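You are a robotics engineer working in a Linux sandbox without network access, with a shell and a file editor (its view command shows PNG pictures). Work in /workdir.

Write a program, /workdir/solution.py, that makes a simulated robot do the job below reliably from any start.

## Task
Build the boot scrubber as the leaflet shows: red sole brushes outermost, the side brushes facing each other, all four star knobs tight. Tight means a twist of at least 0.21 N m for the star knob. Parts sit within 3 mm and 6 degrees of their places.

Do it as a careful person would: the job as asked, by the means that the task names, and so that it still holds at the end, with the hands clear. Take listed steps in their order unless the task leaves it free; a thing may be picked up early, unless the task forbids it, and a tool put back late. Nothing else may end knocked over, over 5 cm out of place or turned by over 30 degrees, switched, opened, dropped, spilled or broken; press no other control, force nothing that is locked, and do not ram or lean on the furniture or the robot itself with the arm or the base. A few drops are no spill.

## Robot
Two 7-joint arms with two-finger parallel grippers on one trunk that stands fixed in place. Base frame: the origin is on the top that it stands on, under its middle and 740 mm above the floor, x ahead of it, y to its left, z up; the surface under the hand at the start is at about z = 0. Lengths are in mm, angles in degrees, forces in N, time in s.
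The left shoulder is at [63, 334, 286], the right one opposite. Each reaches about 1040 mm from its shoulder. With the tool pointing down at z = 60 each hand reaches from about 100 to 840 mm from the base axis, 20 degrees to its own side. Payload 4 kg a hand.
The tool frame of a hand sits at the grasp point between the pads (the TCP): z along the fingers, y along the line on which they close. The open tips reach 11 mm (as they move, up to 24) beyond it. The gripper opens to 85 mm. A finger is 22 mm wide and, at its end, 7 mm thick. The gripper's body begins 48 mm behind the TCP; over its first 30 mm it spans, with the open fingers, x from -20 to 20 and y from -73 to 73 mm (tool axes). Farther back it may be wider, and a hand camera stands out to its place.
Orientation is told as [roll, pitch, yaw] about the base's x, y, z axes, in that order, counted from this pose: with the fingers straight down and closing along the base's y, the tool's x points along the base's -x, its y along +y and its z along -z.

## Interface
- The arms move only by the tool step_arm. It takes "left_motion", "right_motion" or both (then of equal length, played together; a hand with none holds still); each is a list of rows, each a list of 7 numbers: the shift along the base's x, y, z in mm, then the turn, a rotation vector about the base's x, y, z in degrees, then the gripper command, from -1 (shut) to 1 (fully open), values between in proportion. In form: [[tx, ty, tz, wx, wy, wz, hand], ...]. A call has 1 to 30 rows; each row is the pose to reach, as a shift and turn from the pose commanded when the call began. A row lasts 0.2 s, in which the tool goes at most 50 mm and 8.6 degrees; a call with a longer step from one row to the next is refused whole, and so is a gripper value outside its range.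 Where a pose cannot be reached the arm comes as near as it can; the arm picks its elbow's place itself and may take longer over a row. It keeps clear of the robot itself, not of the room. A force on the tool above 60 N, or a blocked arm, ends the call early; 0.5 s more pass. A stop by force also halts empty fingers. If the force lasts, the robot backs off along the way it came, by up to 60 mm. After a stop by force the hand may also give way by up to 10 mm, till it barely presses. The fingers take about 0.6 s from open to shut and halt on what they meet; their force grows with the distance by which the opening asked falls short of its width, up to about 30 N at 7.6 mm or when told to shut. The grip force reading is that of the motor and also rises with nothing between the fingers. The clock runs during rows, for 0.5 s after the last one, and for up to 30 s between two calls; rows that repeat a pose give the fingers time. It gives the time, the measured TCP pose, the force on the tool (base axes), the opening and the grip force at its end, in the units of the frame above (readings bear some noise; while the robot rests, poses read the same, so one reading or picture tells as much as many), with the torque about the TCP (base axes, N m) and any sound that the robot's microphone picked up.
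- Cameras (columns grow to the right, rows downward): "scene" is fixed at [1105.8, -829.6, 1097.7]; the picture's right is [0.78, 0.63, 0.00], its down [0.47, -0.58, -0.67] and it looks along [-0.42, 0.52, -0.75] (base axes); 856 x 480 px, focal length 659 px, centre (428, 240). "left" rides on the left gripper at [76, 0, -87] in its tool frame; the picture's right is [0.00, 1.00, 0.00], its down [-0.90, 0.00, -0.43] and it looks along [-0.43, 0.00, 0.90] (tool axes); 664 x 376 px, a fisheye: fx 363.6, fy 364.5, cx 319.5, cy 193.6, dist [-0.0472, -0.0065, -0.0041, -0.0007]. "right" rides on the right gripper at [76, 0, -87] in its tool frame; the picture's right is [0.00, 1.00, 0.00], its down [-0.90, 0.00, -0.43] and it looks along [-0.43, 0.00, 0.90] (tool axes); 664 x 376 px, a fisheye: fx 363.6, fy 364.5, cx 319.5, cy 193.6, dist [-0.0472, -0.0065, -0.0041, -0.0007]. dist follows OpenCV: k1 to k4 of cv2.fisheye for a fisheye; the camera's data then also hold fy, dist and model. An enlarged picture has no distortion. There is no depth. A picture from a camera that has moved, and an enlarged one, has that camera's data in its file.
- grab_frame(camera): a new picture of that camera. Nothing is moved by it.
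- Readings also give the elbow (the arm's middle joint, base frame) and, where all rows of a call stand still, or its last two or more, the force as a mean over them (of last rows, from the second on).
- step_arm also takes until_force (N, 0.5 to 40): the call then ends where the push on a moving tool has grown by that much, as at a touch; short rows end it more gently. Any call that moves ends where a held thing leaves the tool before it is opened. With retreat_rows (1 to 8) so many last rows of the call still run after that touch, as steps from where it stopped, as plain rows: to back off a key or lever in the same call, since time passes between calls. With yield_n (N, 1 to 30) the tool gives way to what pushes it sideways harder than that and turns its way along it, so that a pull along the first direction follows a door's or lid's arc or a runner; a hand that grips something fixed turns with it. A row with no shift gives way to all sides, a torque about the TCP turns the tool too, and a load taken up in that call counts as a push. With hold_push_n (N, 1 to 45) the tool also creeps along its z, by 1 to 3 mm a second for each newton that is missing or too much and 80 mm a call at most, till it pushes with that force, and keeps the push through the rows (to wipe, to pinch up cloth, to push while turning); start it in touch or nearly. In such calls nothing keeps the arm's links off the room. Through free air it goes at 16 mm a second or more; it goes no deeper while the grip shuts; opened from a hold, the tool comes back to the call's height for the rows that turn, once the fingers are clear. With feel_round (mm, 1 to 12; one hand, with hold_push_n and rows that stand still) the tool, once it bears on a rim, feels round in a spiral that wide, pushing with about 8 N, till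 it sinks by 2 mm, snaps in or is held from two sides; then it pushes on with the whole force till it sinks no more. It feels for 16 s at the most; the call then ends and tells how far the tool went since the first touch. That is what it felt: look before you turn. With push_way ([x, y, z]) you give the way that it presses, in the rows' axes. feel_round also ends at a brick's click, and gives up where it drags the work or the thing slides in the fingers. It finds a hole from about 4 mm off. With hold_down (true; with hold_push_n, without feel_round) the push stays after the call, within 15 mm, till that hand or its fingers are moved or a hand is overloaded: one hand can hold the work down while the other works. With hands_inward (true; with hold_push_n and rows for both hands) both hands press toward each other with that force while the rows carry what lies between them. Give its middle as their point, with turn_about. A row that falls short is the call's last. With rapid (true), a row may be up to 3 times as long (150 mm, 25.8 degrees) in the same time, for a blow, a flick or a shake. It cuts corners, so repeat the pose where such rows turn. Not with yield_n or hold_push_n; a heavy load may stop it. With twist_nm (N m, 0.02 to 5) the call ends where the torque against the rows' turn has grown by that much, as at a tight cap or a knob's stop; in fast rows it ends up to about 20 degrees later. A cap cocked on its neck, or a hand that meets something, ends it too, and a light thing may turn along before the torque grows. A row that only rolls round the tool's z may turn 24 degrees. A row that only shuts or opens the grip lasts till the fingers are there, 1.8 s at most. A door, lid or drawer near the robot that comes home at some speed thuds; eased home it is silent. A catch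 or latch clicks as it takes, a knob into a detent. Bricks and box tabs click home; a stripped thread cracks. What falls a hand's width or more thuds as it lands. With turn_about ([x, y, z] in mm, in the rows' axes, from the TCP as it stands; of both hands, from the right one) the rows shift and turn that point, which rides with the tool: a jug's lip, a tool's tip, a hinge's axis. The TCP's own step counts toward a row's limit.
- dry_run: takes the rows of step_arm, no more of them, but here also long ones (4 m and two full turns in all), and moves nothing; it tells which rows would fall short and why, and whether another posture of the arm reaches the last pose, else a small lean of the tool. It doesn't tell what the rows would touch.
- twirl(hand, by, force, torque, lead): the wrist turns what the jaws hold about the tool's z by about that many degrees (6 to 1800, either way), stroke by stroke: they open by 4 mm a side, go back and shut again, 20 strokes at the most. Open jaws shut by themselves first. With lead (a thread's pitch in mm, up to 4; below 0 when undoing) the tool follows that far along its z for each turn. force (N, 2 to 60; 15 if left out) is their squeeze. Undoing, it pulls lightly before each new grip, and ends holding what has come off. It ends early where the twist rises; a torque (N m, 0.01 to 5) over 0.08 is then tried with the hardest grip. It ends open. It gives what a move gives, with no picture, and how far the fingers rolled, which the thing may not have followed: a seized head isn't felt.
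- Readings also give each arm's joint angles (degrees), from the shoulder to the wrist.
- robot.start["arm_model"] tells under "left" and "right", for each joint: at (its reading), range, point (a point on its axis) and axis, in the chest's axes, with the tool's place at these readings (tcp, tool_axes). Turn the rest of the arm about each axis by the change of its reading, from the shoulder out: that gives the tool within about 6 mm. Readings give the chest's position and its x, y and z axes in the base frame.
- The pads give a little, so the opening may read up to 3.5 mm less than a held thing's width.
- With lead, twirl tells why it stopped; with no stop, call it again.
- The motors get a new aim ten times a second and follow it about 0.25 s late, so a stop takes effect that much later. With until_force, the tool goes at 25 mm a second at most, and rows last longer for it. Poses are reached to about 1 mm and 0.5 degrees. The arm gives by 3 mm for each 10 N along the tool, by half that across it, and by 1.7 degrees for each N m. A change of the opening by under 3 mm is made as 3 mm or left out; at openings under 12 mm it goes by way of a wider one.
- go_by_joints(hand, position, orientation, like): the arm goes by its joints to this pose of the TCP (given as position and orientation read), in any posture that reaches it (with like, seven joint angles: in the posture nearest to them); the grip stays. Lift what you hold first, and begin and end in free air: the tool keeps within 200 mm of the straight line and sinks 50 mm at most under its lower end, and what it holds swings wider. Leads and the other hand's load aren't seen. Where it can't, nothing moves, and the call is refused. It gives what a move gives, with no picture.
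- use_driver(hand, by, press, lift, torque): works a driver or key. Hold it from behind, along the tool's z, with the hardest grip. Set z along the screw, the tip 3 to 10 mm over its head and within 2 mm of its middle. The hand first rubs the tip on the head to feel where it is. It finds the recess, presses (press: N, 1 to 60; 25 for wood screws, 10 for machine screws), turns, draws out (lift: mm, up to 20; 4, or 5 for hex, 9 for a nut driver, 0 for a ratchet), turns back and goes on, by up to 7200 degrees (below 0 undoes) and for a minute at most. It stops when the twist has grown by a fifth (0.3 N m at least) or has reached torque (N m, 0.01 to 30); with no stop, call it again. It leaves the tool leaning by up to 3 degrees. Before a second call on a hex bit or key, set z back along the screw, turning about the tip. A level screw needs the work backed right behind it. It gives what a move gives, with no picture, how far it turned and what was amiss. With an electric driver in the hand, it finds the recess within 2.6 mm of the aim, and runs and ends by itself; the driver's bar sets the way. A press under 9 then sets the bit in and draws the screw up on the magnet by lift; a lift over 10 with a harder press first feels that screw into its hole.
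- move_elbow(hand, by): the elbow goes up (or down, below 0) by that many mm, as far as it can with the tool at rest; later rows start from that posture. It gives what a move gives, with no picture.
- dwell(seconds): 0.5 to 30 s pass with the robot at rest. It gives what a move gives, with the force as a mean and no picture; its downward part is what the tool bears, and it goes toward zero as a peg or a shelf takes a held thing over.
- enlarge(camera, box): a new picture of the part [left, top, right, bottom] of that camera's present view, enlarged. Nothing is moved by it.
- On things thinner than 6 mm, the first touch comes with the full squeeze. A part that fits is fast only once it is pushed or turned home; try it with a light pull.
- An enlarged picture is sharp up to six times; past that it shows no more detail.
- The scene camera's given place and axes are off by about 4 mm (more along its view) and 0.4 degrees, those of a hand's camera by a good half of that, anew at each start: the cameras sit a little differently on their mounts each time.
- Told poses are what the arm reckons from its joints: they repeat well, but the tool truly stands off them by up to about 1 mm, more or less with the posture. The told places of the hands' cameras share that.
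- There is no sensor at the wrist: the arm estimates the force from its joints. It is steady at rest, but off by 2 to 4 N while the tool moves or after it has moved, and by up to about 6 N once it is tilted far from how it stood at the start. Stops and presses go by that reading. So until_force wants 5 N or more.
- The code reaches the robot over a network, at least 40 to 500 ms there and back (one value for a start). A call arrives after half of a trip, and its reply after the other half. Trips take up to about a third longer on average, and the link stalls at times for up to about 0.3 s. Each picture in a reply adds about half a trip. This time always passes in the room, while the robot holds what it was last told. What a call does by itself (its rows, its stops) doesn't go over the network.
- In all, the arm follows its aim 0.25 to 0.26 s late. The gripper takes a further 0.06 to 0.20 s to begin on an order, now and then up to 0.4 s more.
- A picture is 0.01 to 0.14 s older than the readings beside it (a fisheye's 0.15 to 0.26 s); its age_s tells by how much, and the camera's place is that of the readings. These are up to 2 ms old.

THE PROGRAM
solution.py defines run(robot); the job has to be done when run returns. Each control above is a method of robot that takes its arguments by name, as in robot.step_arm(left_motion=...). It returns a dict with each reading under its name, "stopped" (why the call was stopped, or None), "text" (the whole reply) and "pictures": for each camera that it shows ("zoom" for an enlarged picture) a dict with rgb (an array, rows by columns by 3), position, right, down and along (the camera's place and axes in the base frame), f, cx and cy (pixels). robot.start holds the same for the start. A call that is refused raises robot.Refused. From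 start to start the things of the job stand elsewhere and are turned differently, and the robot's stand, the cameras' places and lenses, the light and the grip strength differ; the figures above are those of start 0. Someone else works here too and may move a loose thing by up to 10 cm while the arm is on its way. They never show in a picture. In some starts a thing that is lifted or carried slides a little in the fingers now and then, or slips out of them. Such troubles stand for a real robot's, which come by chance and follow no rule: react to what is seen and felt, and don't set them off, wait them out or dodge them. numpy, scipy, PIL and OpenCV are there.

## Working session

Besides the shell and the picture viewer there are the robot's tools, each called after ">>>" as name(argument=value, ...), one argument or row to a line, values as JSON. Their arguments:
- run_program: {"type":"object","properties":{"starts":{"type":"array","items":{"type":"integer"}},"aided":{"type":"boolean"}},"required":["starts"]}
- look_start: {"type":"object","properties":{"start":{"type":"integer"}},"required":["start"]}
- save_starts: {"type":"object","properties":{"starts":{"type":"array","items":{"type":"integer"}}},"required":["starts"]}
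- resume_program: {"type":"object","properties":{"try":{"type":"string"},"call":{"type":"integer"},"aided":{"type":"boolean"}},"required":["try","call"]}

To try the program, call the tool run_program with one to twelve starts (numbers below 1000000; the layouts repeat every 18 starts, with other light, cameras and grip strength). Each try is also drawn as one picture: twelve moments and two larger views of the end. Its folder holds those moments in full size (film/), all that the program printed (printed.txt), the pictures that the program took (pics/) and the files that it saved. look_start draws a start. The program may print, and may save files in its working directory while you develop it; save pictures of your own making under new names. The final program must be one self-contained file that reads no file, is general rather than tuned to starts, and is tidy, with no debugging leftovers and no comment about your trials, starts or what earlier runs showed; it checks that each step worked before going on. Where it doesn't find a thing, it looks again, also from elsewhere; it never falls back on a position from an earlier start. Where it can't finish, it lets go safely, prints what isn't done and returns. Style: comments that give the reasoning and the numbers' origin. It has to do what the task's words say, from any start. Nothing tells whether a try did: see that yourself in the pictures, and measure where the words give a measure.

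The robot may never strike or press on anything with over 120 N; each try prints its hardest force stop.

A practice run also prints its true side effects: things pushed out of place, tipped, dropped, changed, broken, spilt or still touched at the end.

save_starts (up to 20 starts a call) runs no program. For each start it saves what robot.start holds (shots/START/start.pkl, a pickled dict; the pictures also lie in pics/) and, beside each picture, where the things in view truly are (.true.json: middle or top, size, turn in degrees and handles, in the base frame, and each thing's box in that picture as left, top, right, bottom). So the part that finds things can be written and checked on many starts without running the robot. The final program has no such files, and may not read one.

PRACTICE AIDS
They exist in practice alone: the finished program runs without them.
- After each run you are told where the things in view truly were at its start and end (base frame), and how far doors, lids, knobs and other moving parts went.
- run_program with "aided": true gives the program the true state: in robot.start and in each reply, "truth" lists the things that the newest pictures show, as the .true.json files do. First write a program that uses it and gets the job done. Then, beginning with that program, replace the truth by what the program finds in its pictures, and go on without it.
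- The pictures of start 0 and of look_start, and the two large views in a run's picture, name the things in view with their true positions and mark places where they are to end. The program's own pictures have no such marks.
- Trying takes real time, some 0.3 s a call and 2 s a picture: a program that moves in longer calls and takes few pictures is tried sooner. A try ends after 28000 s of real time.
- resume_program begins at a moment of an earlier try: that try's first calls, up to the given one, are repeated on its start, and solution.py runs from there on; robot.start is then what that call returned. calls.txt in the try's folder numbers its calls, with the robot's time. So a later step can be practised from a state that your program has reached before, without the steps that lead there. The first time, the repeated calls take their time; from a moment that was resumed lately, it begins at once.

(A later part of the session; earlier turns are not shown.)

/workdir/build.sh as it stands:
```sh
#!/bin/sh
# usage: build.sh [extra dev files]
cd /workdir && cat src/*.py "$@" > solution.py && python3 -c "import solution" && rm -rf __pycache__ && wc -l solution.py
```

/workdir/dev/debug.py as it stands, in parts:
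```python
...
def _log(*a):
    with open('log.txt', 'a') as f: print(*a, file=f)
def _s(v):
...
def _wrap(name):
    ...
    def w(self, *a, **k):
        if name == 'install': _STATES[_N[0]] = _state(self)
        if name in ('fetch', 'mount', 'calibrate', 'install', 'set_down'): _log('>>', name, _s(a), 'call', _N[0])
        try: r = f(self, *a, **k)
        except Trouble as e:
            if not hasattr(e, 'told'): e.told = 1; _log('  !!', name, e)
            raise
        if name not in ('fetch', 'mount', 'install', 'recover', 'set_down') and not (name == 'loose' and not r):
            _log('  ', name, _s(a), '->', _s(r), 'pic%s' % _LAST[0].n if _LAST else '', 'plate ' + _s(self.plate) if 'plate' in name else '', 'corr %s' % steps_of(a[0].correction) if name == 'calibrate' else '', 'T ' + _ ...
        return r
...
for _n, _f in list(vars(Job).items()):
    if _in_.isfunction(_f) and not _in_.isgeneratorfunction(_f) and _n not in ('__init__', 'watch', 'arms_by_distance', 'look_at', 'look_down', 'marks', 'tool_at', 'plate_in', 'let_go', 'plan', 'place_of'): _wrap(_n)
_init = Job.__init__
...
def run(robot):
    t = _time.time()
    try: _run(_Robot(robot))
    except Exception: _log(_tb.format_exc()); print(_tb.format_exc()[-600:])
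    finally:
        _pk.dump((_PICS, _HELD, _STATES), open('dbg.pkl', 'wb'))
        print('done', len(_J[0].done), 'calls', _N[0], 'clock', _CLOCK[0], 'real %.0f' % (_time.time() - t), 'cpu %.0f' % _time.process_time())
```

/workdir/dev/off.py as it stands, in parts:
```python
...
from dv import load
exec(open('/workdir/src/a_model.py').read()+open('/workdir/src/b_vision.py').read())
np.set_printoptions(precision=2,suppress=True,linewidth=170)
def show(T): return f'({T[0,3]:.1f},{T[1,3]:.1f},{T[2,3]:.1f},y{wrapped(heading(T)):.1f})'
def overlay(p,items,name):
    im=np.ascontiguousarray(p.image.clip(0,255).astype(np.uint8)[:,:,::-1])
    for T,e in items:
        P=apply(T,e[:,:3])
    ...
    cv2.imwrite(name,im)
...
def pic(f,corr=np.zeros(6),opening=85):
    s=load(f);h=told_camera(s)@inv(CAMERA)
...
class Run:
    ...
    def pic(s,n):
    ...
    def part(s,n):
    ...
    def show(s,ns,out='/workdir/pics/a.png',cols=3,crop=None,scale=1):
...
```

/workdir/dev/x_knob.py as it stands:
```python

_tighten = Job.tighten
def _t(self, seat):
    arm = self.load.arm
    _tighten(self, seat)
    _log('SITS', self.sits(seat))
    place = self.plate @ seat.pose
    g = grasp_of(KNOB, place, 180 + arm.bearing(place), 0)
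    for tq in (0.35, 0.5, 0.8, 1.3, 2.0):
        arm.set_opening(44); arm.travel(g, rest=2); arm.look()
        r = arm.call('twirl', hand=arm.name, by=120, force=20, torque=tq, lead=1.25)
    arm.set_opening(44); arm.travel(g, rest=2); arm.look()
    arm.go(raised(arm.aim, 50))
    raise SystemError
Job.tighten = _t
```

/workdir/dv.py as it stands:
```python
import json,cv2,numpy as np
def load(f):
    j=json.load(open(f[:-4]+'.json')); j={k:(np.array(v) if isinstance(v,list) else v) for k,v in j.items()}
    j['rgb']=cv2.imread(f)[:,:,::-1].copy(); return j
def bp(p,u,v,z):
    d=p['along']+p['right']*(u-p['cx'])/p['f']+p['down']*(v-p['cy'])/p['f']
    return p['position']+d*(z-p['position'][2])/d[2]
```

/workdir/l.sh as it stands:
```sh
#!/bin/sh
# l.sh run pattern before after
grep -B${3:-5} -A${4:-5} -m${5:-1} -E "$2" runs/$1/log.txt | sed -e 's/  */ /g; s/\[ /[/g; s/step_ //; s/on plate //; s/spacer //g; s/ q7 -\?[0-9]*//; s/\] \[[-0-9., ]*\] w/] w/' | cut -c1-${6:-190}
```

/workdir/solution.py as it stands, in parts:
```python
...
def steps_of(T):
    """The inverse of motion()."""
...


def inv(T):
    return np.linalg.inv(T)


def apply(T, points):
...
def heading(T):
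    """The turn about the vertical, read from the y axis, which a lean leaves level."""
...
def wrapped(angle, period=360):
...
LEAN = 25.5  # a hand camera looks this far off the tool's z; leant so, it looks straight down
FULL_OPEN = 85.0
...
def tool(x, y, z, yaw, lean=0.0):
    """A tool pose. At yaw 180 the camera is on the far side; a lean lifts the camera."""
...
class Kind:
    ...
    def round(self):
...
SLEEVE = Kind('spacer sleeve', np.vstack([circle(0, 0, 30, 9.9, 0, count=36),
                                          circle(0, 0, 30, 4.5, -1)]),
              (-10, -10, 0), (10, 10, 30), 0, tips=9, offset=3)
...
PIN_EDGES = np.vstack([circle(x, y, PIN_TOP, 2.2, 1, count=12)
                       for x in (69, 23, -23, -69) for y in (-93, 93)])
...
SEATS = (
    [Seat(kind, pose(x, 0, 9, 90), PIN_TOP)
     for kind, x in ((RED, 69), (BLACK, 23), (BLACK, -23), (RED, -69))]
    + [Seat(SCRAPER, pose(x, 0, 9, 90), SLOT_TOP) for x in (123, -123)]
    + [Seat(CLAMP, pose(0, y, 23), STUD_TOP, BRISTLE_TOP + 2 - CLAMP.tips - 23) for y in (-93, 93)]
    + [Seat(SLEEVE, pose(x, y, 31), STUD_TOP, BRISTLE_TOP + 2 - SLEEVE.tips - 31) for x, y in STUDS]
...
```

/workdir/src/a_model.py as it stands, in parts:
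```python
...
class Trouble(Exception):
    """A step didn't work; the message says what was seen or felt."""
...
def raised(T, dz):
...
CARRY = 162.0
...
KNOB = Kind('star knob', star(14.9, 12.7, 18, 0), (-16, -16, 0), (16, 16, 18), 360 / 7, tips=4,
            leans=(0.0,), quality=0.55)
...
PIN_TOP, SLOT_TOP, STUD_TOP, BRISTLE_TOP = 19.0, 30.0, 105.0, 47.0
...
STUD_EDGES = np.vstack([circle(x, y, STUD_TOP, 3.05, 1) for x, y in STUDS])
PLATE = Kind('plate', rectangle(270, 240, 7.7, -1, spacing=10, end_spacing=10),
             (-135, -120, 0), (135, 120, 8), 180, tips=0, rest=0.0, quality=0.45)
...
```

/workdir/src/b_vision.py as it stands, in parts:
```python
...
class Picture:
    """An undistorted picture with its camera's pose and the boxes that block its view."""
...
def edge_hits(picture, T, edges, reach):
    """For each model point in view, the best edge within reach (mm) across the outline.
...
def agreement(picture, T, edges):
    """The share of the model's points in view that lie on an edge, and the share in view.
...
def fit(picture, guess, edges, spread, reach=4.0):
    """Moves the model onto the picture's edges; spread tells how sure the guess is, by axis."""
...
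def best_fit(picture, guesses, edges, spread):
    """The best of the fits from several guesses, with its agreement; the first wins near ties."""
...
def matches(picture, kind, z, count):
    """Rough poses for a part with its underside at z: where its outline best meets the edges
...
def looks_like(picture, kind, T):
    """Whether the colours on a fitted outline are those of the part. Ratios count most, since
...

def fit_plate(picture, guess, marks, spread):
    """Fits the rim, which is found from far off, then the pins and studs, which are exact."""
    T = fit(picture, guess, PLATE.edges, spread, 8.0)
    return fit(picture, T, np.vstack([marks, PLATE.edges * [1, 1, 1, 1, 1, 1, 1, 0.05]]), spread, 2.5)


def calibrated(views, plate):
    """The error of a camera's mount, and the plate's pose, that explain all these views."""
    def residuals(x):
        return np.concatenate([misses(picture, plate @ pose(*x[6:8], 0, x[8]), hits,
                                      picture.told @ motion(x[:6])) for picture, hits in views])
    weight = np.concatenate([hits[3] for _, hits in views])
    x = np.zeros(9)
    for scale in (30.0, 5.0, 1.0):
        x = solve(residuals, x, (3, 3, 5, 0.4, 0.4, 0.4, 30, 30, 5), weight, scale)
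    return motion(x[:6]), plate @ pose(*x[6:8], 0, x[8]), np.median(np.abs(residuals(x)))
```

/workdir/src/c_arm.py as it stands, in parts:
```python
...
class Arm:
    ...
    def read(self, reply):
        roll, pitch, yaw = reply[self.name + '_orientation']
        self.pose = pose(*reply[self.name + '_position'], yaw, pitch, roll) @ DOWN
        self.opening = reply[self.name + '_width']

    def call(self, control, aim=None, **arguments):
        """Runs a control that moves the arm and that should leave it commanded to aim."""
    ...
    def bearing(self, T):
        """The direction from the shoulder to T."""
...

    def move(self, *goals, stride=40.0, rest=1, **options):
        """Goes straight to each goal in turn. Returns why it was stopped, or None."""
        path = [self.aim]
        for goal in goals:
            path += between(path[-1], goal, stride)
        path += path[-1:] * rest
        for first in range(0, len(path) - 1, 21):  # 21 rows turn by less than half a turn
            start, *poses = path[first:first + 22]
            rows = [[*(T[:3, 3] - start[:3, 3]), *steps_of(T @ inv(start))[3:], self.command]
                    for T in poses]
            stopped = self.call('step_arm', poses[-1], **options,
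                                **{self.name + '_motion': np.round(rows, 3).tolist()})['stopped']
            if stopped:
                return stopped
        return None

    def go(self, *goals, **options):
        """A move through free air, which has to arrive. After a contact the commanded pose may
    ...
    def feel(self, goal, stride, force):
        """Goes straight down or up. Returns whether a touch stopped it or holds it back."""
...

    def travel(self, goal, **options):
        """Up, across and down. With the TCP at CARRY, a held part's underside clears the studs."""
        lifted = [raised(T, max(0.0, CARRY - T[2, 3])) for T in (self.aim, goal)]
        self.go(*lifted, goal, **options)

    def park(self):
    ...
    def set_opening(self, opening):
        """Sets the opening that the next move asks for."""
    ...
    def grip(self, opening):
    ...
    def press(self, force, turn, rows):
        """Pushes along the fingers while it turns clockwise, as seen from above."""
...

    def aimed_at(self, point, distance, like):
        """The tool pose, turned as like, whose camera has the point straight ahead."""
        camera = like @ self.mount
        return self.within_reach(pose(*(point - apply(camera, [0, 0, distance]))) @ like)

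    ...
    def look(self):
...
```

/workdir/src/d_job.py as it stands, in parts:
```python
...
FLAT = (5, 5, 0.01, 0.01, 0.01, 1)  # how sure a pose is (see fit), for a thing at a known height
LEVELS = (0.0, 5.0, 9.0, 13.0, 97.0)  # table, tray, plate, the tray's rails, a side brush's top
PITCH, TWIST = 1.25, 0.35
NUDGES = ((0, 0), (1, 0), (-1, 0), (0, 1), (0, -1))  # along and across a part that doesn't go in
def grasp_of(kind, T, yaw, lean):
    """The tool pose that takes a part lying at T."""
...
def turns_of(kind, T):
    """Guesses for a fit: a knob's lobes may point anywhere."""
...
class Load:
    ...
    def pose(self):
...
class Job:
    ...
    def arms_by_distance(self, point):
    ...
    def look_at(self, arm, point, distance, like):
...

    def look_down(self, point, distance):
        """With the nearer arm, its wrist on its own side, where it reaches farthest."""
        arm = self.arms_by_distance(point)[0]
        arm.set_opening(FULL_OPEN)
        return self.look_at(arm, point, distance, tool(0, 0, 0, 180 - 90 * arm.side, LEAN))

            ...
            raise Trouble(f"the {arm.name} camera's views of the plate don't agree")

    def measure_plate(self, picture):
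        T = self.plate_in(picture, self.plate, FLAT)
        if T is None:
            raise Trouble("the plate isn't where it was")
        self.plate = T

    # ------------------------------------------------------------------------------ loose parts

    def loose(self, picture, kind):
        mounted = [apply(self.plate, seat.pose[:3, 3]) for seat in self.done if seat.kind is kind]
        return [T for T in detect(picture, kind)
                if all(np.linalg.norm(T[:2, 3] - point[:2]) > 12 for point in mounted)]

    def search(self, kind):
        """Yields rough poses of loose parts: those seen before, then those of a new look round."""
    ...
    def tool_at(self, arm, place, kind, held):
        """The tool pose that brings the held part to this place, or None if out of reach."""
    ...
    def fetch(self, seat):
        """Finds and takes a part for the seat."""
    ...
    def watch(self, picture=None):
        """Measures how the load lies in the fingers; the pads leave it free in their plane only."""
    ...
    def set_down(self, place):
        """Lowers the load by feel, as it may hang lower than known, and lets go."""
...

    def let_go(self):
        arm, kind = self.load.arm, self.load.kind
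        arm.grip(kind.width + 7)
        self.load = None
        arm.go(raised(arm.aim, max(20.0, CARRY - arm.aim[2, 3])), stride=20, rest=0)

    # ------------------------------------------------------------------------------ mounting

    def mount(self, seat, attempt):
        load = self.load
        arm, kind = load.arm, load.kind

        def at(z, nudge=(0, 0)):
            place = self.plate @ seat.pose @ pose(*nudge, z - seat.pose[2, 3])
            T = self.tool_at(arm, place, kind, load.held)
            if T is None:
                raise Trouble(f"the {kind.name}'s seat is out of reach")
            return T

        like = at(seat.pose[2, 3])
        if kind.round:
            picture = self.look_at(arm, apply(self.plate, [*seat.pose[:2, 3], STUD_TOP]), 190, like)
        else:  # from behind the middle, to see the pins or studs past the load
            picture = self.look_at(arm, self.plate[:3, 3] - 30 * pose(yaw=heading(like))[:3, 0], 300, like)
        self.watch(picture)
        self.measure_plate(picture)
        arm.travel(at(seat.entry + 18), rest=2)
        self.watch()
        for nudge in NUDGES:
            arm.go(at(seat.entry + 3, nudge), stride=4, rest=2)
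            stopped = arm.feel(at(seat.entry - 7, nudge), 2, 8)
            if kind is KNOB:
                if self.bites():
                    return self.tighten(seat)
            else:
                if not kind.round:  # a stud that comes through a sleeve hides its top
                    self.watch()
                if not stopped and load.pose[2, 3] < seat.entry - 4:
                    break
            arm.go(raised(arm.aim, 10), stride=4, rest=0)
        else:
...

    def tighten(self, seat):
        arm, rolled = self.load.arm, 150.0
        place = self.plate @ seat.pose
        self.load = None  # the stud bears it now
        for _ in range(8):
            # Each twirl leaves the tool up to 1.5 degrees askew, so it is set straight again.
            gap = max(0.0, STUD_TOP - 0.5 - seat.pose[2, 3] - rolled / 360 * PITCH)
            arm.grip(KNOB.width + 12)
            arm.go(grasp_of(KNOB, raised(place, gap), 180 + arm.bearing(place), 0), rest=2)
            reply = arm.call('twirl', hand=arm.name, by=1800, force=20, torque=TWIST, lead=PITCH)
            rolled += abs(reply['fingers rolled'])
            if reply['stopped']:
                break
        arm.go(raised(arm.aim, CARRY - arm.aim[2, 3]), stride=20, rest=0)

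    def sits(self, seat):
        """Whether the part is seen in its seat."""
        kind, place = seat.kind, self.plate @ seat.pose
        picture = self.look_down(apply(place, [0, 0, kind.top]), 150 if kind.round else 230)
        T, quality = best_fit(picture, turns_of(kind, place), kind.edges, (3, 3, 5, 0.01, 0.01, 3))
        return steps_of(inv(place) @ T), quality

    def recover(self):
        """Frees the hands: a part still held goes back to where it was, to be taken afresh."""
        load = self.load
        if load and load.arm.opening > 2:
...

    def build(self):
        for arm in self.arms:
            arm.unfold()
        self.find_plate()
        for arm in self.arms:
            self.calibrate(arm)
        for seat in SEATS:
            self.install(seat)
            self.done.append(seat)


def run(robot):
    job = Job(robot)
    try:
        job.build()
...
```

>>> resume_program(
  try="007_start1",
  call=388,
)

```text
start 1: the program ran to its end; ended at 806 s after 50 calls; force stops 0; side effects: none; picture: runs/010_start1/film.png
truly, at the start (base frame, mm): scrubber plate middle [496.0, -4.0, 53.0], turned 92.0 degrees; red sole brush middle [539.0, -279.0, 24.0], turned 89.0 degrees; black sole brush middle [597.0, -280.0, 24.0], turned 89.0 degrees; black sole brush middle [423.0, -278.0, 24.0], turned 89.0 degrees; red sole brush middle [481.0, -279.0, 24.0], turned 89.0 degrees; scraper bar middle [367.0, -280.0, 27.0], turned 89.0 degrees; clamp bar middle [608.0, 260.0, 17.0], turned 90.0 degrees; side brush middle [478.0, 260.0, 23.0], turned 90.0 degrees; scraper bar middle [327.0, -280.0, 27.0], turned 89.0 degrees; clamp bar middle [554.0, 260.0, 17.0], turned 90.0 degrees; side brush middle [378.0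, 260.0, 23.0], turned 90.0 degrees; spacer sleeve middle [588.0, -430.0, 20.0], turned 89.0 degrees; spacer sleeve middle [518.0, -429.0, 20.0], turned 89.0 degrees; spacer sleeve middle [448.0, -428.0, 20.0], turned 89.0 degrees; spacer sleeve middle [378.0, -427.0, 20.0], turned 89.0 degrees; star knob middle [598.0, 418.0, 14.0], turned 90.0 degrees
truly, at the end (base frame, mm): scrubber plate middle [503.0, -12.0, 53.0], turned 88.0 degrees; red sole brush middle [435.0, -10.0, 28.0], turned 88.0 degrees; black sole brush middle [527.0, -13.0, 28.0], turned 88.0 degrees; black sole brush middle [481.0, -11.0, 28.0], turned 88.0 degrees; red sole brush middle [572.0, -15.0, 28.0], turned 88.0 degrees; scraper bar middle [626.0, -17.0, 31.0], turned 88.0 degrees; clamp bar middle [508.0, 80.0, 27.0], turned 178.0 degrees; side brush middle [507.0, 64.0, 79.0], turned 178.0 degrees; scraper bar middle [380.0, -8.0, 31.0], turned 88.0 degrees; clamp bar middle [499.0, -105.0, 27.0], turned 177.0 degrees; side brush middle [499.0, -88.0, 79.0], turned -2.0 degrees; spacer sleeve middle [606.0, 77.0, 46.0], turned 31.0 degrees; spacer sleeve middle [406.0, 84.0, 46.0], turned 44.0 degrees; spacer sleeve middle [399.0, -101.0, 46.0], turned 27.0 degrees; spacer sleeve middle [599.0, -109.0, 46.0], turned 15.0 degrees; star knob middle [598.0, 418.0, 14.0], turned 90.0 degrees
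ll(s),self.done.append(s)) for s in SEATS[len(self.done):]]
                                                   ~~~~~~~~~~~~^^^
  File "solution.py", line 1033, in w
    try: r = f(self, *a, **k)
             ~^^^^^^^^^^^^^^^
  File "solution.py", line 944, in install
    self.mount(seat, attempt)
    ~~~~~~~~~~^^^^^^^^^^^^^^^
  File "solution.py", line 1033, in w
    try: r = f(self, *a, **k)
             ~^^^^^^^^^^^^^^^
  File "solution.py", line 875, in mount
    return self.tighten(seat)
           ~~~~~~~~~~~~^^^^^^
  File "solution.py", line 1079, in _t
    raise SystemError
SystemError

done 14 calls 439 clock 806.2 real 352 cpu 1
```

```bash
cd /workdir; sed -n '/take \[/,/Traceback/p' runs/010_start1/log.txt | sed -e 's/  */ /g; s/\[ /[/g; s/step_ //; s/on plate //' -e "s/'//g; s/by: //; s/force: 20, //; s/, lead: 1.25//" | cut -c1-235
```

```text
 take [left star knob <528.1 417.8 5.2 r-0.0 p-0.0 y26.9> <528.1 417.8 32.3 r0.0 p0.0 y91.6>] -> True pic401 T <528.6 418.6 5.0 r-0.0 p0.0 y25.7>
>> mount [star knob#14 0] call 402
 403 l t 668.1 <599.1 89.2 188.4 r-0.1 p0.2 y155.8> err [-0.3 -0.5 -0.2] F [0.1, 0.3, 1.4] [0.01, 0.09, -0.52] w 32.1 q7 32 
 HELD star knob pic404 slide [-0.2 0.1 -0. -0. 0. -0.8] <107.4 89.5 161.3 r-0.3 p0.1 y90.2> q [0.69 0.83] w 32.1
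 measure_plate [pic404] -> None pic404 plate <495.9 -2.9 -0.0 r0.0 p-0.0 y1.8> 
 405 l t 669.8 <592.2 93.1 150.5 r-0.1 p0.2 y155.8> err [-0.1 0.1 0.4] F [-0.5, 0.2, 0.8] [-0.22, -0.08, -0.13] w 32.1 q7 34 
 HELD star knob pic406 slide [-0.3 0.2 -0. -0. 0. -0.6] <100.7 92.9 123.2 r-0.3 p0.1 y90.1> q [0.76 0.88] w 32.1
 407 l t 672.0 <592.5 92.7 135.4 r-0.1 p0.2 y155.8> err [0.1 -0.4 0.3] F [0.0, 1.0, 1.0] [-0.24, -0.06, -0.04] w 32.1 q7 35 
 408 l t 673.8 <592.1 92.1 132.0 r-0.2 p-0.3 y156.1> err [-0.3 -1. 6.9] F [-1.0, 1.0, 1.3] [-0.29, -0.19, 0.07] w 31.6 q7 35 {until_force: 8} ["stopped in row 6 (left hand): the force on the tool changed by as much as was asked; the co
 409 l t 678.3 <592.9 92.2 131.1 r-0.1 p-0.2 y6.3> F [-2.0, 0.4, 7.3] [-0.29, 0.13, -0.03] w 31.6 q7 167 {hold_push_n: 8} 
 410 l t 680.8 <592.9 92.3 131.1 r-0.1 p-0.1 y6.3> err [-0. 0.1 -11. ] F [3.6, -2.2, -8.2] [-0.4, -0.03, -0.09] w 31.6 q7 166 {until_force: 20} 
 bites [] -> True pic406 
 411 l t 682.5 <592.9 92.2 131.1 r-0.1 p-0.1 y6.3> err [-0. -0. -11.] F [-0.3, 1.6, 1.2] [-0.33, 0.03, -0.05] w 44.0 q7 166 
 412 l t 687.3 <592.3 93.8 126.7 r0.0 p-0.1 y155.9> err [-0.6 0.6 -4.4] F [0.8, 1.0, 0.4] [-0.14, 0.26, -0.25] w 44.0 q7 32 
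 413 l t 688.6 <593.5 93.9 131.5 r0.0 p-0.1 y155.8> err [0.6 0.7 0.4] F [0.1, 2.2, 0.9] [-0.45, -0.03, -0.08] w 44.0 q7 32 
 414 twirl l t 752.7 <592.3 92.1 128.8 r-0.1 p0.3 y-34.3> F [-0.5, 2.1, 1.3] [-0.33, -0.08, -0.03] w 47.5 q7 167 {1800, torque: 0.35} [fingers rolled: 910.0, strokes: 6]
 415 l t 753.8 <592.4 92.1 128.8 r-0.1 p0.3 y-34.3> err [0.1 -0. -0. ] F [-0.5, 2.2, 1.3] [-0.35, -0.06, -0.04] w 43.5 q7 167 
 416 l t 755.8 <592.5 92.0 128.1 r0.0 p0.1 y-61.8> err [-0.4 -1.2 0.1] F [-0.1, 1.4, 0.4] [-0.23, 0.15, -0.05] w 43.5 q7 175 [left hand out of reach, approached as far as the arm can: row 4 (row 4: joint 7 at its end (1 is at the shoul
 417 l t 756.6 <592.4 92.1 128.9 r0.0 p0.2 y-61.8> err [-0.5 -1.1 0.9] F [-0.2, 1.1, 0.5] [-0.12, 0.12, -0.06] w 43.5 q7 175 [left hand out of reach, approached as far as the arm can: row 1 (row 1: joint 7 at its end (1 is at the shoul
 418 twirl l t 774.2 <587.7 97.8 132.4 r1.2 p0.5 y118.0> F [0.0, 3.3, 0.3] [-0.49, -0.13, 0.1] w 0.0 q7 0 {1800, torque: 0.35} [fingers rolled: 0.0, strokes: 0, stopped: the grip shut on nothing]
 419 l t 775.2 <586.6 97.7 162.5 r1.2 p0.5 y118.0> err [-1.1 -0.1 0.5] F [0.1, 2.6, -0.3] [-0.5, 0.01, -0.04] w 44.3 q7 1 
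 tighten [star knob#14] -> None pic406 
 420 l t 777.9 <592.2 123.7 153.0 r-0.2 p25.5 y89.9> err [-0.3 0.5 -0.4] F [-0.5, 3.0, 1.9] [-0.2, -0.09, 0.16] w 85.3 q7 33 
 sits [star knob#14] -> [[1.79 -1.24 -3.41 0. 0. 20.43] 0.07] pic421 
SITS (array([1.79, -1.24, -3.41, 0. , 0. , 20.43]), np.float64(0.07142857142857142))
 422 l t 782.0 <592.2 93.1 123.4 r-0.1 p0.1 y155.9> err [-0.7 -0.1 -0.8] F [-1.5, 0.2, 0.0] [-0.11, 0.07, -0.03] w 44.3 q7 -36 
 424 twirl l t 784.7 <585.1 94.3 125.6 r0.1 p-0.4 y156.1> F [-0.4, 1.5, -0.3] [-0.13, -0.1, -0.2] w 0.0 q7 -37 {120, torque: 0.35} [fingers rolled: 0.0, strokes: 0, stopped: the jaws are shut, and hold nothing]
 425 l t 786.4 <592.2 92.6 124.3 r0.4 p0.1 y155.6> err [-0.7 -0.6 0.1] F [-3.2, 1.4, 2.0] [-0.04, -0.16, -0.04] w 44.8 q7 -36 
 427 twirl l t 789.4 <584.0 93.0 126.5 r0.0 p-0.3 y155.3> F [-1.1, 2.2, 1.3] [-0.2, -0.05, 0.13] w 0.0 q7 -36 {120, torque: 0.5} [fingers rolled: 0.0, strokes: 0, stopped: the jaws are shut, and hold nothing]
 428 l t 791.1 <592.5 93.0 123.8 r0.0 p-0.2 y156.0> err [-0.4 -0.2 -0.4] F [-3.2, 0.6, 0.9] [-0.2, -0.03, 0.01] w 44.8 q7 -36 
 430 twirl l t 794.1 <584.0 92.5 126.8 r0.0 p-0.3 y155.9> F [-1.3, 1.0, 0.8] [-0.01, -0.14, -0.02] w 0.0 q7 -37 {120, torque: 0.8} [fingers rolled: 0.0, strokes: 0, stopped: the jaws are shut, and hold nothing]
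 431 l t 795.7 <592.1 92.9 122.6 r0.2 p0.0 y155.9> err [-0.8 -0.3 -1.6] F [-1.1, 0.9, 0.9] [-0.3, 0.17, 0.02] w 44.8 q7 -36 
 433 twirl l t 798.7 <584.1 93.5 124.8 r0.2 p0.0 y156.0> F [0.7, 1.9, -0.3] [0.03, 0.08, -0.26] w 0.0 q7 -37 {120, torque: 1.3} [fingers rolled: 0.0, strokes: 0, stopped: the jaws are shut, and hold nothing]
 434 l t 800.4 <592.9 92.6 124.7 r0.2 p-0.3 y156.0> err [0. -0.6 0.5] F [-3.1, -0.9, -0.2] [-0.05, -0.18, -0.14] w 44.8 q7 -35 
 436 twirl l t 803.1 <584.0 92.0 127.6 r0.1 p-0.2 y155.7> F [-0.4, 2.4, 1.4] [-0.37, 0.17, -0.21] w 0.0 q7 -36 {120, torque: 2.0} [fingers rolled: 0.0, strokes: 0, stopped: the jaws are shut, and hold nothing]
 437 l t 804.7 <592.8 92.9 124.2 r0.1 p-0.4 y155.6> err [-0.1 -0.3 0. ] F [-2.3, -0.1, 3.4] [-0.36, -0.15, -0.12] w 45.1 q7 -35 
 439 l t 806.2 <593.1 93.6 174.2 r-0.1 p-0.4 y155.7> err [0.2 0.5 0. ] F [-0.6, 2.9, 0.9] [-0.4, -0.11, -0.02] w 44.3 q7 -33 
Traceback (most recent call last):
```

```bash
cd /workdir && python3 - <<'E'
p='src/c_arm.py';s=open(p).read()
s=s.replace("""        self.opening = reply[self.name + '_width']
""","""        self.opening = reply[self.name + '_width']
        self.roll = reply[self.name + '_joint angles'][6]
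""")
s=s.replace("""    def aimed_at(""","""    def unwind(self):
        \"\"\"Rolls the last joint back toward the middle of its range, with the fingers down.\"\"\"
        rows = int(abs(self.roll) // 20)
        if rows:
            steps = [[0, 0, 0, 0, 0, 20.0 * np.sign(self.roll) * (k + 1), self.command] for k in range(rows)]
            self.call('step_arm', self.aim @ pose(yaw=-steps[-1][5]), **{self.name + '_motion': steps})

    def aimed_at(""")
open(p,'w').write(s)
p='src/d_job.py';s=open(p).read()
a=s.index("    def tighten");b=s.index("    def sits")
s=s[:a]+'''    def tighten(self, seat):
        arm, rolled = self.load.arm, 150.0
        place = self.plate @ seat.pose
        arm.grip(KNOB.width + 14)
        self.load = None  # the stud bears it now
        for _ in range(8):
            # A twirl leaves the wrist near its limit and up to 1.5 degrees askew, so the hand
            # is set straight again over the knob.
            arm.go(raised(arm.aim, 30), stride=15, rest=0)
            arm.unwind()
            gap = max(0.0, STUD_TOP - 0.5 - seat.pose[2, 3] - rolled / 360 * PITCH)
            grasp = grasp_of(KNOB, raised(place, gap), 180 + arm.bearing(place), 0)
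            arm.set_opening(KNOB.width + 14)
            arm.go(raised(grasp, 22), rest=2)
            if arm.feel(grasp, 5, 10):
                raise Trouble('the fingers met something on the way to the star knob')
            reply = arm.call('twirl', hand=arm.name, by=1800, force=20, torque=TWIST, lead=PITCH)
            rolled += abs(reply['fingers rolled'])
            if reply['stopped']:
                break
        arm.set_opening(KNOB.width + 14)
        arm.go(raised(arm.aim, CARRY - arm.aim[2, 3]), stride=20, rest=0)
        arm.unwind()

'''+s[b:]
open(p,'w').write(s)
p='dev/x_knob.py';s=open(p).read()
s=s.replace("        arm.set_opening(44); arm.travel(g, rest=2); arm.look()\n        r =","        arm.set_opening(46); arm.go(raised(arm.aim,30)); arm.unwind(); arm.travel(raised(g,20), rest=2); arm.feel(g,5,10); arm.look()\n        r =")
s=s.replace("    arm.set_opening(44); arm.travel(g, rest=2); arm.look()\n    arm.go(raised(arm.aim, 50))\n    raise SystemError","    arm.set_opening(46); arm.go(raised(arm.aim, 50)); arm.unwind(); _log('SITS', self.sits(seat))\n    raise SystemExit")
open(p,'w').write(s)
p='dev/debug.py';s=open(p).read()
s=s.replace("    except Exception: _log","    except SystemExit: pass\n    except Exception: _log")
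open(p,'w').write(s)
E
./build.sh dev/debug.py dev/_resume.py dev/x_knob.py
```

```text
1097 solution.py
```

>>> resume_program(
  try="007_start1",
  call=388,
)

```text
start 1: the program ran to its end; ended at 977 s after 105 calls; force stops 0; side effects: scrub knob3 is still touched; picture: runs/011_start1/film.png
truly, at the start (base frame, mm): scrubber plate middle [496.0, -4.0, 53.0], turned 92.0 degrees; red sole brush middle [539.0, -279.0, 24.0], turned 89.0 degrees; black sole brush middle [597.0, -280.0, 24.0], turned 89.0 degrees; black sole brush middle [423.0, -278.0, 24.0], turned 89.0 degrees; red sole brush middle [481.0, -279.0, 24.0], turned 89.0 degrees; scraper bar middle [367.0, -280.0, 27.0], turned 89.0 degrees; clamp bar middle [608.0, 260.0, 17.0], turned 90.0 degrees; side brush middle [478.0, 260.0, 23.0], turned 90.0 degrees; scraper bar middle [327.0, -280.0, 27.0], turned 89.0 degrees; clamp bar middle [554.0, 260.0, 17.0], turned 90.0 degrees; side brush middle [378.0, 260.0, 23.0], turned 90.0 degrees; spacer sleeve middle [588.0, -430.0, 20.0], turned 89.0 degrees; spacer sleeve middle [518.0, -429.0, 20.0], turned 89.0 degrees; spacer sleeve middle [448.0, -428.0, 20.0], turned 89.0 degrees; spacer sleeve middle [378.0, -427.0, 20.0], turned 89.0 degrees; star knob middle [598.0, 418.0, 14.0], turned 90.0 degrees
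truly, at the end (base frame, mm): scrubber plate middle [496.0, -4.0, 53.0], turned 92.0 degrees; red sole brush middle [427.0, -6.0, 28.0], turned 92.0 degrees; black sole brush middle [519.0, -3.0, 28.0], turned 92.0 degrees; black sole brush middle [473.0, -5.0, 28.0], turned 92.0 degrees; red sole brush middle [565.0, -2.0, 28.0], turned 92.0 degrees; scraper bar middle [619.0, 1.0, 31.0], turned 92.0 degrees; clamp bar middle [493.0, 88.0, 27.0], turned -178.0 degrees; side brush middle [494.0, 73.0, 79.0], turned -178.0 degrees; scraper bar middle [373.0, -8.0, 31.0], turned 92.0 degrees; clamp bar middle [498.0, -97.0, 27.0], turned -179.0 degrees; side brush middle [497.0, -80.0, 79.0], turned 2.0 degrees; spacer sleeve middle [592.0, 92.0, 46.0], turned 35.0 degrees; spacer sleeve middle [392.0, 86.0, 47.0], turned 47.0 degrees; spacer sleeve middle [399.0, -101.0, 46.0], turned 31.0 degrees; spacer sleeve middle [599.0, -94.0, 46.0], turned 19.0 degrees; star knob middle [598.0, 418.0, 14.0], turned 90.0 degrees
Trying again: step_arm was refused: row 1 steps farther than a row can; nothing moved.
Trying again: the plate isn't where it was.
Trying again: the plate isn't where it was.
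Trying again: the plate isn't where it was.
Trying again: the plate isn't where it was.
Trying again: the plate isn't where it was.
the star knob couldn't be fitted
done 14 calls 493 clock 976.5 real 639 cpu 3
```

```bash
cd /workdir; d=$(ls -d runs/*_start1 | tail -1); echo $d; sed -n '/bites/,$p' $d/log.txt | sed -e 's/  */ /g; s/\[ /[/g; s/step_ //; s/on plate //' -e "s/'//g; s/by: //; s/force: 20, //; s/, lead: 1.25//" | grep -E "twirl|SITS|!!|reach" | cut -c1-260
```

```text
runs/011_start1
 417 twirl l t 755.0 <592.3 91.5 128.1 r0.1 p-0.3 y-24.3> F [-0.8, 1.2, 0.9] [-0.19, -0.2, -0.07] w 48.1 q7 159 {1800, torque: 0.35} [fingers rolled: 900.0, strokes: 6]
 422 twirl l t 827.6 <593.0 91.2 124.1 r-0.2 p0.2 y-34.2> F [-0.1, 2.0, 1.1] [-0.16, 0.07, 0.04] w 47.5 q7 167 {1800, torque: 0.35} [fingers rolled: 910.0, strokes: 6]
 427 twirl l t 852.8 <592.6 91.8 124.7 r-0.1 p-0.3 y54.8> F [0.0, 1.1, 1.0] [-0.03, -0.03, 0.03] w 48.3 q7 123 {1800, torque: 0.35} [fingers rolled: 125.0, strokes: 3, stopped: the twist at the wrist rose to the torque asked for]
SITS (array([-0.11, -0.31, 8.79, 0. , 0. , 0.21]), np.float64(1.0))
 !! mount step_arm was refused: row 1 steps farther than a row can; nothing moved
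 !! measure_plate the plate isnt where it was
 !! measure_plate the plate isnt where it was
 !! measure_plate the plate isnt where it was
 !! measure_plate the plate isnt where it was
 !! measure_plate the plate isnt where it was
 !! install the star knob couldnt be fitted
```

```bash
cd /workdir && ./l.sh 007_start6 "isn't where it was" 3 0 2 200; python3 - <<'E'
exec(open('/workdir/dev/off.py').read())
import re
L=open('/workdir/runs/007_start6/log.txt').read()
n=int(re.findall(r'HELD spacer sleeve pic(\d+)[^\n]*\n  !! measure_plate',L)[0])
R=Run('007_start6');p=R.pic(n);k,T,P=R.part(n)
F=fit_plate(p,P,STUD_EDGES,(5,5,.01,.01,.01,1));print(n,show(P),show(F),agreement(p,F,STUD_EDGES),agreement(p,P,STUD_EDGES))
overlay(p,[(P,STUD_EDGES),(P,PLATE.edges)],'/workdir/pics/a.png')
E
```

```text
>> mount [sleeve#11 0] call 602
 603 r t 1156.3 <345.0 -99.3 189.3 r-0.1 p15.2 y-140.8> err [0. -0.2 0. ] F [-0.5, 0.2, 0.8] w 19.5 
 HELD sleeve pic604 slide [-0. 0.1 0.1 0. 0. -0. ] <-110.9 -101.9 154.2 r-0.0 p0.3 y-41.2> q [1. 0.57] w 19.5
 !! measure_plate the plate isn't where it was
--
>> mount [sleeve#11 1] call 615
 616 r t 1185.8 <345.1 -98.8 189.9 r-0.0 p15.0 y-141.0> err [0.2 0. 0.6] F [-0.7, -2.3, 1.1] w 19.5 
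 HELD sleeve pic617 slide [0. 0.1 0.4 0. 0. -0. ] <-110.6 -101.3 155.2 r-0.1 p0.3 y-41.5> q [1. 0.55] w 19.5
 !! measure_plate the plate isn't where it was
604 (465.8,-4.8,-0.0,y-4.7) (473.1,-6.3,-0.0,y-5.0) (np.float64(0.3333333333333333), 0.25) (np.float64(0.2), 0.25)
```

View /workdir/pics/a.png

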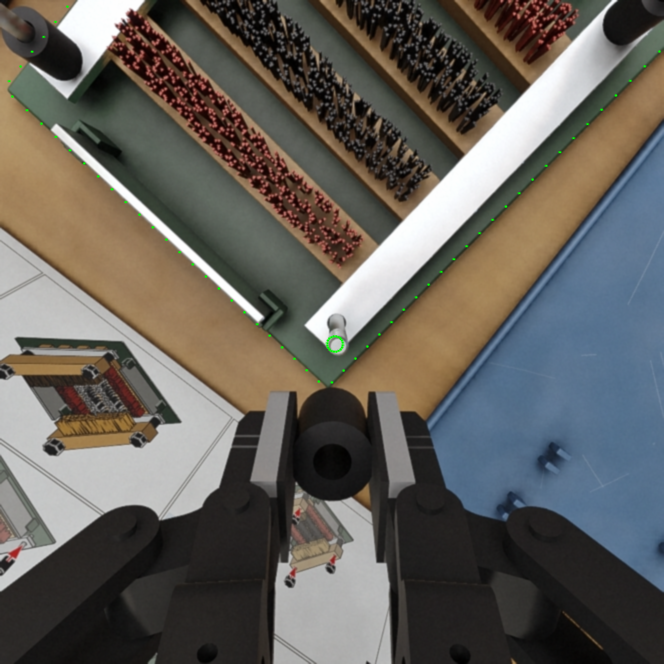

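```bash
cd /workdir && python3 - <<'E'
p='src/c_arm.py';s=open(p).read()
a=s.index("    def unwind");b=s.index("    def aimed_at")
s=s[:a]+'''    def unwind(self):
        """Rolls the last joint back to the middle of its range."""
        turns = [self.aim @ pose(yaw=-turn * np.sign(self.roll)) for turn in np.arange(20, abs(self.roll), 20)]
        if turns:
            self.follow(self.aim, turns)

'''+s[b:]
a=s.index("        for first in range(0, len(path) - 1, 21)");b=s.index("    def go(")
s=s[:a]+'''        for first in range(0, len(path) - 1, 21):  # 21 rows turn by less than half a turn
            stopped = self.follow(path[first], path[first + 1:first + 22], **options)
            if stopped:
                return stopped
        return None

'''+s[b:]
s=s.replace("    def move(self, *goals","""    def follow(self, start, poses, **options):
        rows = [[*(T[:3, 3] - start[:3, 3]), *steps_of(T @ inv(start))[3:], self.command] for T in poses]
        options[self.name + '_motion'] = np.round(rows, 3).tolist()
        return self.call('step_arm', poses[-1], **options)['stopped']

    def move(self, *goals""")
s=s.replace("""    def travel(""","""    def rise(self, stride=20.0):
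        self.go(raised(self.aim, max(10.0, CARRY - self.aim[2, 3])), stride=stride, rest=0)

    def travel(""")
open(p,'w').write(s)

p='src/b_vision.py';s=open(p).read()
a=s.index("def fit_plate");b=s.index("def calibrated")
s=s[:a]+'''def fit_plate(picture, guess, marks, spread):
    """Fits the tops of the pins and studs, which are exact, with a little help from the rim.
    Returns None if they aren't there."""
    T = fit(picture, guess, np.vstack([marks, PLATE.edges * [1, 1, 1, 1, 1, 1, 1, 0.05]]), spread, 2.5)
    return T if agreement(picture, T, marks)[0] > 0.6 else None


'''+s[b:]
open(p,'w').write(s)

p='src/d_job.py';s=open(p).read()
a=s.index("    def look_down");b=s.index("    # ------------------------------------------------------------------------------ loose parts")
s=s[:a]+'''    def look_down(self, point, distance, lean=LEAN):
        """With the nearer arm, its wrist on its own side, where it reaches farthest."""
        arm = self.arms_by_distance(point)[0]
        arm.set_opening(FULL_OPEN)
        return self.look_at(arm, point, distance, tool(0, 0, 0, 180 - 90 * arm.side, lean))

    # ------------------------------------------------------------------------------ the plate

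    def marks(self):
        """The tops of the pins and studs that no part covers yet."""
        kinds = [seat.kind for seat in self.done]
        return np.vstack([STUD_EDGES[kinds.count(KNOB) * len(STUD_EDGES) // 4:],
                          PIN_EDGES[len(kinds) * len(PIN_EDGES) // 4:]])

    def plate_near(self, picture, guess, spread):
        """The rim is found from farther off than the pins and studs."""
        return fit_plate(picture, fit(picture, guess, PLATE.edges, spread, 8.0), self.marks(), spread)

    def find_plate(self):
        scene = Picture(self.robot.grab_frame(camera='scene')['pictures']['scene'])
        spots = [T[:3, 3] for T in matches(scene, PLATE, 0.0, 3) if looks_like(scene, PLATE, T)]
        for spot in spots + [np.array([x, y, 0.0]) for y in (0, -200, 200) for x in (550, 400, 700)]:
            picture = self.look_down(spot, 380)
            for T in matches(picture, PLATE, 0.0, 3):
                T = self.plate_near(picture, T, UNCALIBRATED if self.plate is None else FLAT)
                if T is not None:
                    self.plate = pose(*T[:2, 3], 0, wrapped(heading(T), 180))
                    return
        raise Trouble("the plate isn't to be seen")

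    def calibrate(self, arm):
        """Views from three sides and at two leans tell the mount's error from the plate's place."""
        views, own = [], 180 - 90 * arm.side
        for yaw, lean in ((own, LEAN), (own, 5), (180, LEAN), (180, 0), (360 - own, 0)):
            picture = self.look_at(arm, apply(self.plate, [0, 0, 50]), 280, tool(0, 0, 0, yaw, lean))
            T = self.plate_near(picture, self.plate, UNCALIBRATED)
            if T is not None:
                views.append((picture, edge_hits(picture, T, self.marks(), 0.6)))
                arm.correction, self.plate, miss = calibrated(views, self.plate)
        if len(views) < 4 or miss > 0.8:
            raise Trouble(f"the {arm.name} camera's views of the plate don't agree")

    def measure_plate(self, picture):
        """Whether the plate is still in its place. Where the light hides the studs' tops, the
        rim tells that much."""
        T = fit_plate(picture, self.plate, self.marks(), FLAT)
        if T is not None:
            self.plate = T
            return True
        T = fit(picture, self.plate, PLATE.edges, FLAT, 2.5)
        return agreement(picture, T, PLATE.edges)[0] > 0.4 and np.abs(steps_of(inv(self.plate) @ T)).max() < 2

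'''+s[b:]
s=s.replace("LEVELS =","UNCALIBRATED = (10, 10, 5, 0.3, 0.3, 2)\nLEVELS =")
a=s.index("    def let_go");b=s.index("    def build")
s=s[:a]+'''    def let_go(self):
        arm, kind = self.load.arm, self.load.kind
        arm.grip(kind.width + 7)
        self.load = None
        arm.rise()

    # ------------------------------------------------------------------------------ mounting

    def mount(self, seat):
        load = self.load
        arm, kind = load.arm, load.kind

        def at(z, nudge=(0, 0)):
            place = self.plate @ seat.pose @ pose(*nudge, z - seat.pose[2, 3])
            T = self.tool_at(arm, place, kind, load.held)
            if T is None:
                raise Trouble(f"the {kind.name}'s seat is out of reach")
            return T

        like = at(seat.pose[2, 3])
        behind = 30 * pose(yaw=heading(like))[:3, 0]
        if kind.round:  # from the inner side, the stud's top stands out against the plate's rim
            point = apply(self.plate, [seat.pose[0, 3], seat.pose[1, 3] / 2, STUD_TOP]) + behind
        else:  # the far studs show on both sides of the load
            point = self.plate[:3, 3] - behind
        picture = self.look_at(arm, point, 200 if kind.round else 300, like)
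        self.watch(picture)
        if not self.measure_plate(picture):
            raise Trouble("the plate isn't where it was")
        arm.travel(at(seat.entry + 18), rest=2)
        self.watch()
        for nudge in NUDGES:
            arm.go(at(seat.entry + 3, nudge), stride=4, rest=2)
            blocked = arm.feel(at(seat.entry - 7, nudge), 2, 8)
            if kind is KNOB:
                blocked = not self.bites()
            elif kind is not SLEEVE:  # a stud that comes through a sleeve hides its top
                self.watch()
            if not blocked:
                break
            arm.go(raised(arm.aim, 10), stride=4, rest=0)
        else:
            raise Trouble(f"the {kind.name} doesn't go in")
        if kind is not KNOB:
            lowest = seat.pose[2, 3] + seat.release
            arm.feel(at(lowest, nudge), 4, 12)
            if kind is not SLEEVE:
                self.watch()
            if load.pose[2, 3] > lowest + 4:
                raise Trouble(f'the {kind.name} sticks on the way down')
        self.let_go()
        return arm

    def bites(self):
        """Starts the knob's thread under a light push, and tries it with a light pull."""
        arm = self.load.arm
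        arm.press(8, 150, 15)
        height = arm.pose[2, 3]
        arm.move(raised(arm.aim, 11), stride=1.5, until_force=20)
        return arm.pose[2, 3] < height + 2.5

    def knob_gap(self, arm, seat):
        """How high the knob stands over its seat: seen aslant, that shifts it off the stud."""
        place = self.plate @ seat.pose
        arm.unwind()
        arm.set_opening(FULL_OPEN)
        picture = self.look_at(arm, apply(place, [0, 0, KNOB.top]), 150, tool(0, 0, 0, 180 + arm.bearing(place)))
        guesses = [raised(T, z) for z in (0, 4, 8) for T in turns_of(KNOB, place)]
        T, quality = best_fit(picture, guesses, KNOB.edges, (0.3, 0.3, 5, 0.01, 0.01, 3))
        return T[2, 3] - place[2, 3] if quality > 0.4 else None

    def tighten(self, arm, seat):
        place = self.plate @ seat.pose
        tight = False
        for _ in range(7):  # a call turns by about 900 degrees, and the whole way is 2100
            gap = self.knob_gap(arm, seat)
            if gap is None:
                raise Trouble("the star knob isn't to be seen on its stud")
            if tight:
                return
            grasp = grasp_of(KNOB, raised(place, max(0.0, gap)), 180 + arm.bearing(place), 0)
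            arm.set_opening(KNOB.width + 14)
            arm.go(raised(grasp, 22), rest=2)
            if arm.feel(grasp, 5, 10):
                raise Trouble('the fingers met something on the way to the star knob')
            reply = arm.call('twirl', hand=arm.name, by=1800, force=20, torque=TWIST, lead=PITCH)
            tight = 'twist' in (reply['stopped'] or '')
            arm.set_opening(KNOB.width + 14)
            arm.rise()
        raise Trouble("the star knob doesn't get tight")

    def sits(self, seat):
        """Whether the part is seen in its seat."""
        kind, place = seat.kind, self.plate @ seat.pose
        picture = self.look_down(apply(place, [0, 0, kind.top]), 150 if kind.round else 230)
        T, quality = best_fit(picture, [place], kind.edges, (3, 3, 5, 0.01, 0.01, 3))
        self.last = steps_of(inv(place) @ T), quality
        return quality > 0.4 and np.abs(steps_of(inv(place) @ T)[:3]).max() < 3

    def recover(self):
        """Frees the hands: a part still held goes back to where it was, to be taken afresh."""
        load = self.load
        if load and load.arm.opening > 0.7 * load.kind.width:
            load.arm.rise(stride=10)
            place = load.origin
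            if load.kind.round and all(np.linalg.norm((T - place)[:2, 3]) > 15 for T in self.spots):
                # It wouldn't find its peg again, so it goes on the tray's floor beside it.
                inward = -np.sign(apply(inv(self.plate), place[:3, 3])[1]) * self.plate[:2, 1]
                place = pose(*50 * inward) @ place
            self.set_down(place)
        self.load = None
        for arm in self.arms:
            if arm.aim[2, 3] < CARRY - 5:
                arm.grip(arm.opening + 6)
                arm.rise()

    def install(self, seat):
        for attempt in range(6):
            try:
                if attempt:
                    self.recover()
                    if not self.measure_plate(self.look_down(self.plate[:3, 3], 380)):
                        self.find_plate()
                self.fetch(seat)
                arm = self.mount(seat)
                if seat.kind is KNOB:
                    try:
                        return self.tighten(arm, seat)
                    except Trouble as trouble:
                        print(trouble)
                        return
                if not self.sits(seat):
                    print('NOT SEEN SEATED', seat.kind.name)
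                return
            except Trouble as trouble:
                print(f'{SEATS.index(seat)}: {trouble}')
        raise Trouble(f"the {seat.kind.name} couldn't be fitted")

'''+s[b:]
s=s.replace("""            self.done.append(seat)


def run""","""            self.done.append(seat)
        for arm in self.arms:
            arm.park()


def run""")
open(p,'w').write(s)
p='dev/debug.py';s=open(p).read()
s=s.replace("'plate_in', 'let_go'","'plate_near', 'let_go'").replace("'T ' + _s(self.load.origin) if name == 'take' and self.load else '')","'T ' + _s(self.load.origin) if name == 'take' and self.load else '', _s(getattr(self, 'last', '')) if name == 'sits' else '')")
open(p,'w').write(s)
E
cat > dev/x_knob.py <<'E'

_tighten = Job.tighten
def _t(self, arm, seat):
    _tighten(self, arm, seat)
    if seat is not SEATS[-1]: return
    place = self.plate @ seat.pose
    g = grasp_of(KNOB, place, 180 + arm.bearing(place), 0)
    for tq in (0.25, 0.35, 0.5, 0.8, 1.3):
        arm.set_opening(46); arm.rise(); arm.unwind(); arm.travel(raised(g, 20), rest=2); arm.feel(g, 5, 10); arm.look()
        r = arm.call('twirl', hand=arm.name, by=120, force=20, torque=tq, lead=1.25)
    arm.set_opening(46); arm.rise(); self.knob_gap(arm, seat)
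Job.tighten = _t
E
./build.sh dev/debug.py dev/x_knob.py; python3 -m pyflakes solution.py 2>&1 | head -5
cat > /tmp/t.py <<'E'
exec(open('/workdir/dev/off.py').read())
out=[]
for s in range(18):
    d=pickle.load(open(f'/workdir/shots/{s}/start.pkl','rb'));p=Picture(d['pictures']['scene'])
    t=json.load(open(glob.glob(f'/workdir/shots/{s}/pics/*scene.true.json')[0]));t=t if isinstance(t,list) else t['things']
    m=[x for x in t if 'plate' in x['name'] and 'scrub' in x['name']][0]['middle']
    out.append([int(np.linalg.norm(T[:2,3]-m[:2])) for T in matches(p,PLATE,0.,3) if looks_like(p,PLATE,T)])
print(out)
E
python3 /tmp/t.py
```

```text
1114 solution.py
python3.13: No module named pyflakesTraceback (most recent call last):
  File "/tmp/t.py", line 6, in <module>
    m=[x for x in t if 'plate' in x['name'] and 'scrub' in x['name']][0]['middle']
      ~~~~~~~~~~~~~~~~~~~~~~~~~~~~~~~~~~~~~~~~~~~~~~~~~~~~~~~~~~~~~~~~~~^^^^^^^^^^
KeyError: 'middle'
```

```bash
cd /workdir && python3 - <<'E'
exec(open('/workdir/dev/off.py').read())
out=[]
for s in range(18):
    d=pickle.load(open(f'/workdir/shots/{s}/start.pkl','rb'));p=Picture(d['pictures']['scene'])
    t=json.load(open(glob.glob(f'/workdir/shots/{s}/pics/*scene.true.json')[0]));t=t if isinstance(t,list) else t['things']
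    x=[x for x in t if 'plate' in x['name'] and 'scrub' in x['name']][0]
    if s==0: print(list(x))
    m=[v for k,v in x.items() if k.startswith(('mid','pos','top','cent'))][0]
    out.append([int(np.linalg.norm(T[:2,3]-m[:2])) for T in matches(p,PLATE,0.,3) if looks_like(p,PLATE,T)])
print(out)
E
```

```text
['name', 'centre', 'size', 'yaw', 'tilt', 'foot_top_z', 'box']
[[12], [14], [4], [6], [7], [4], [1], [6], [13], [1], [3], [3], [2], [19], [4, 296], [8], [5], [2]]
```

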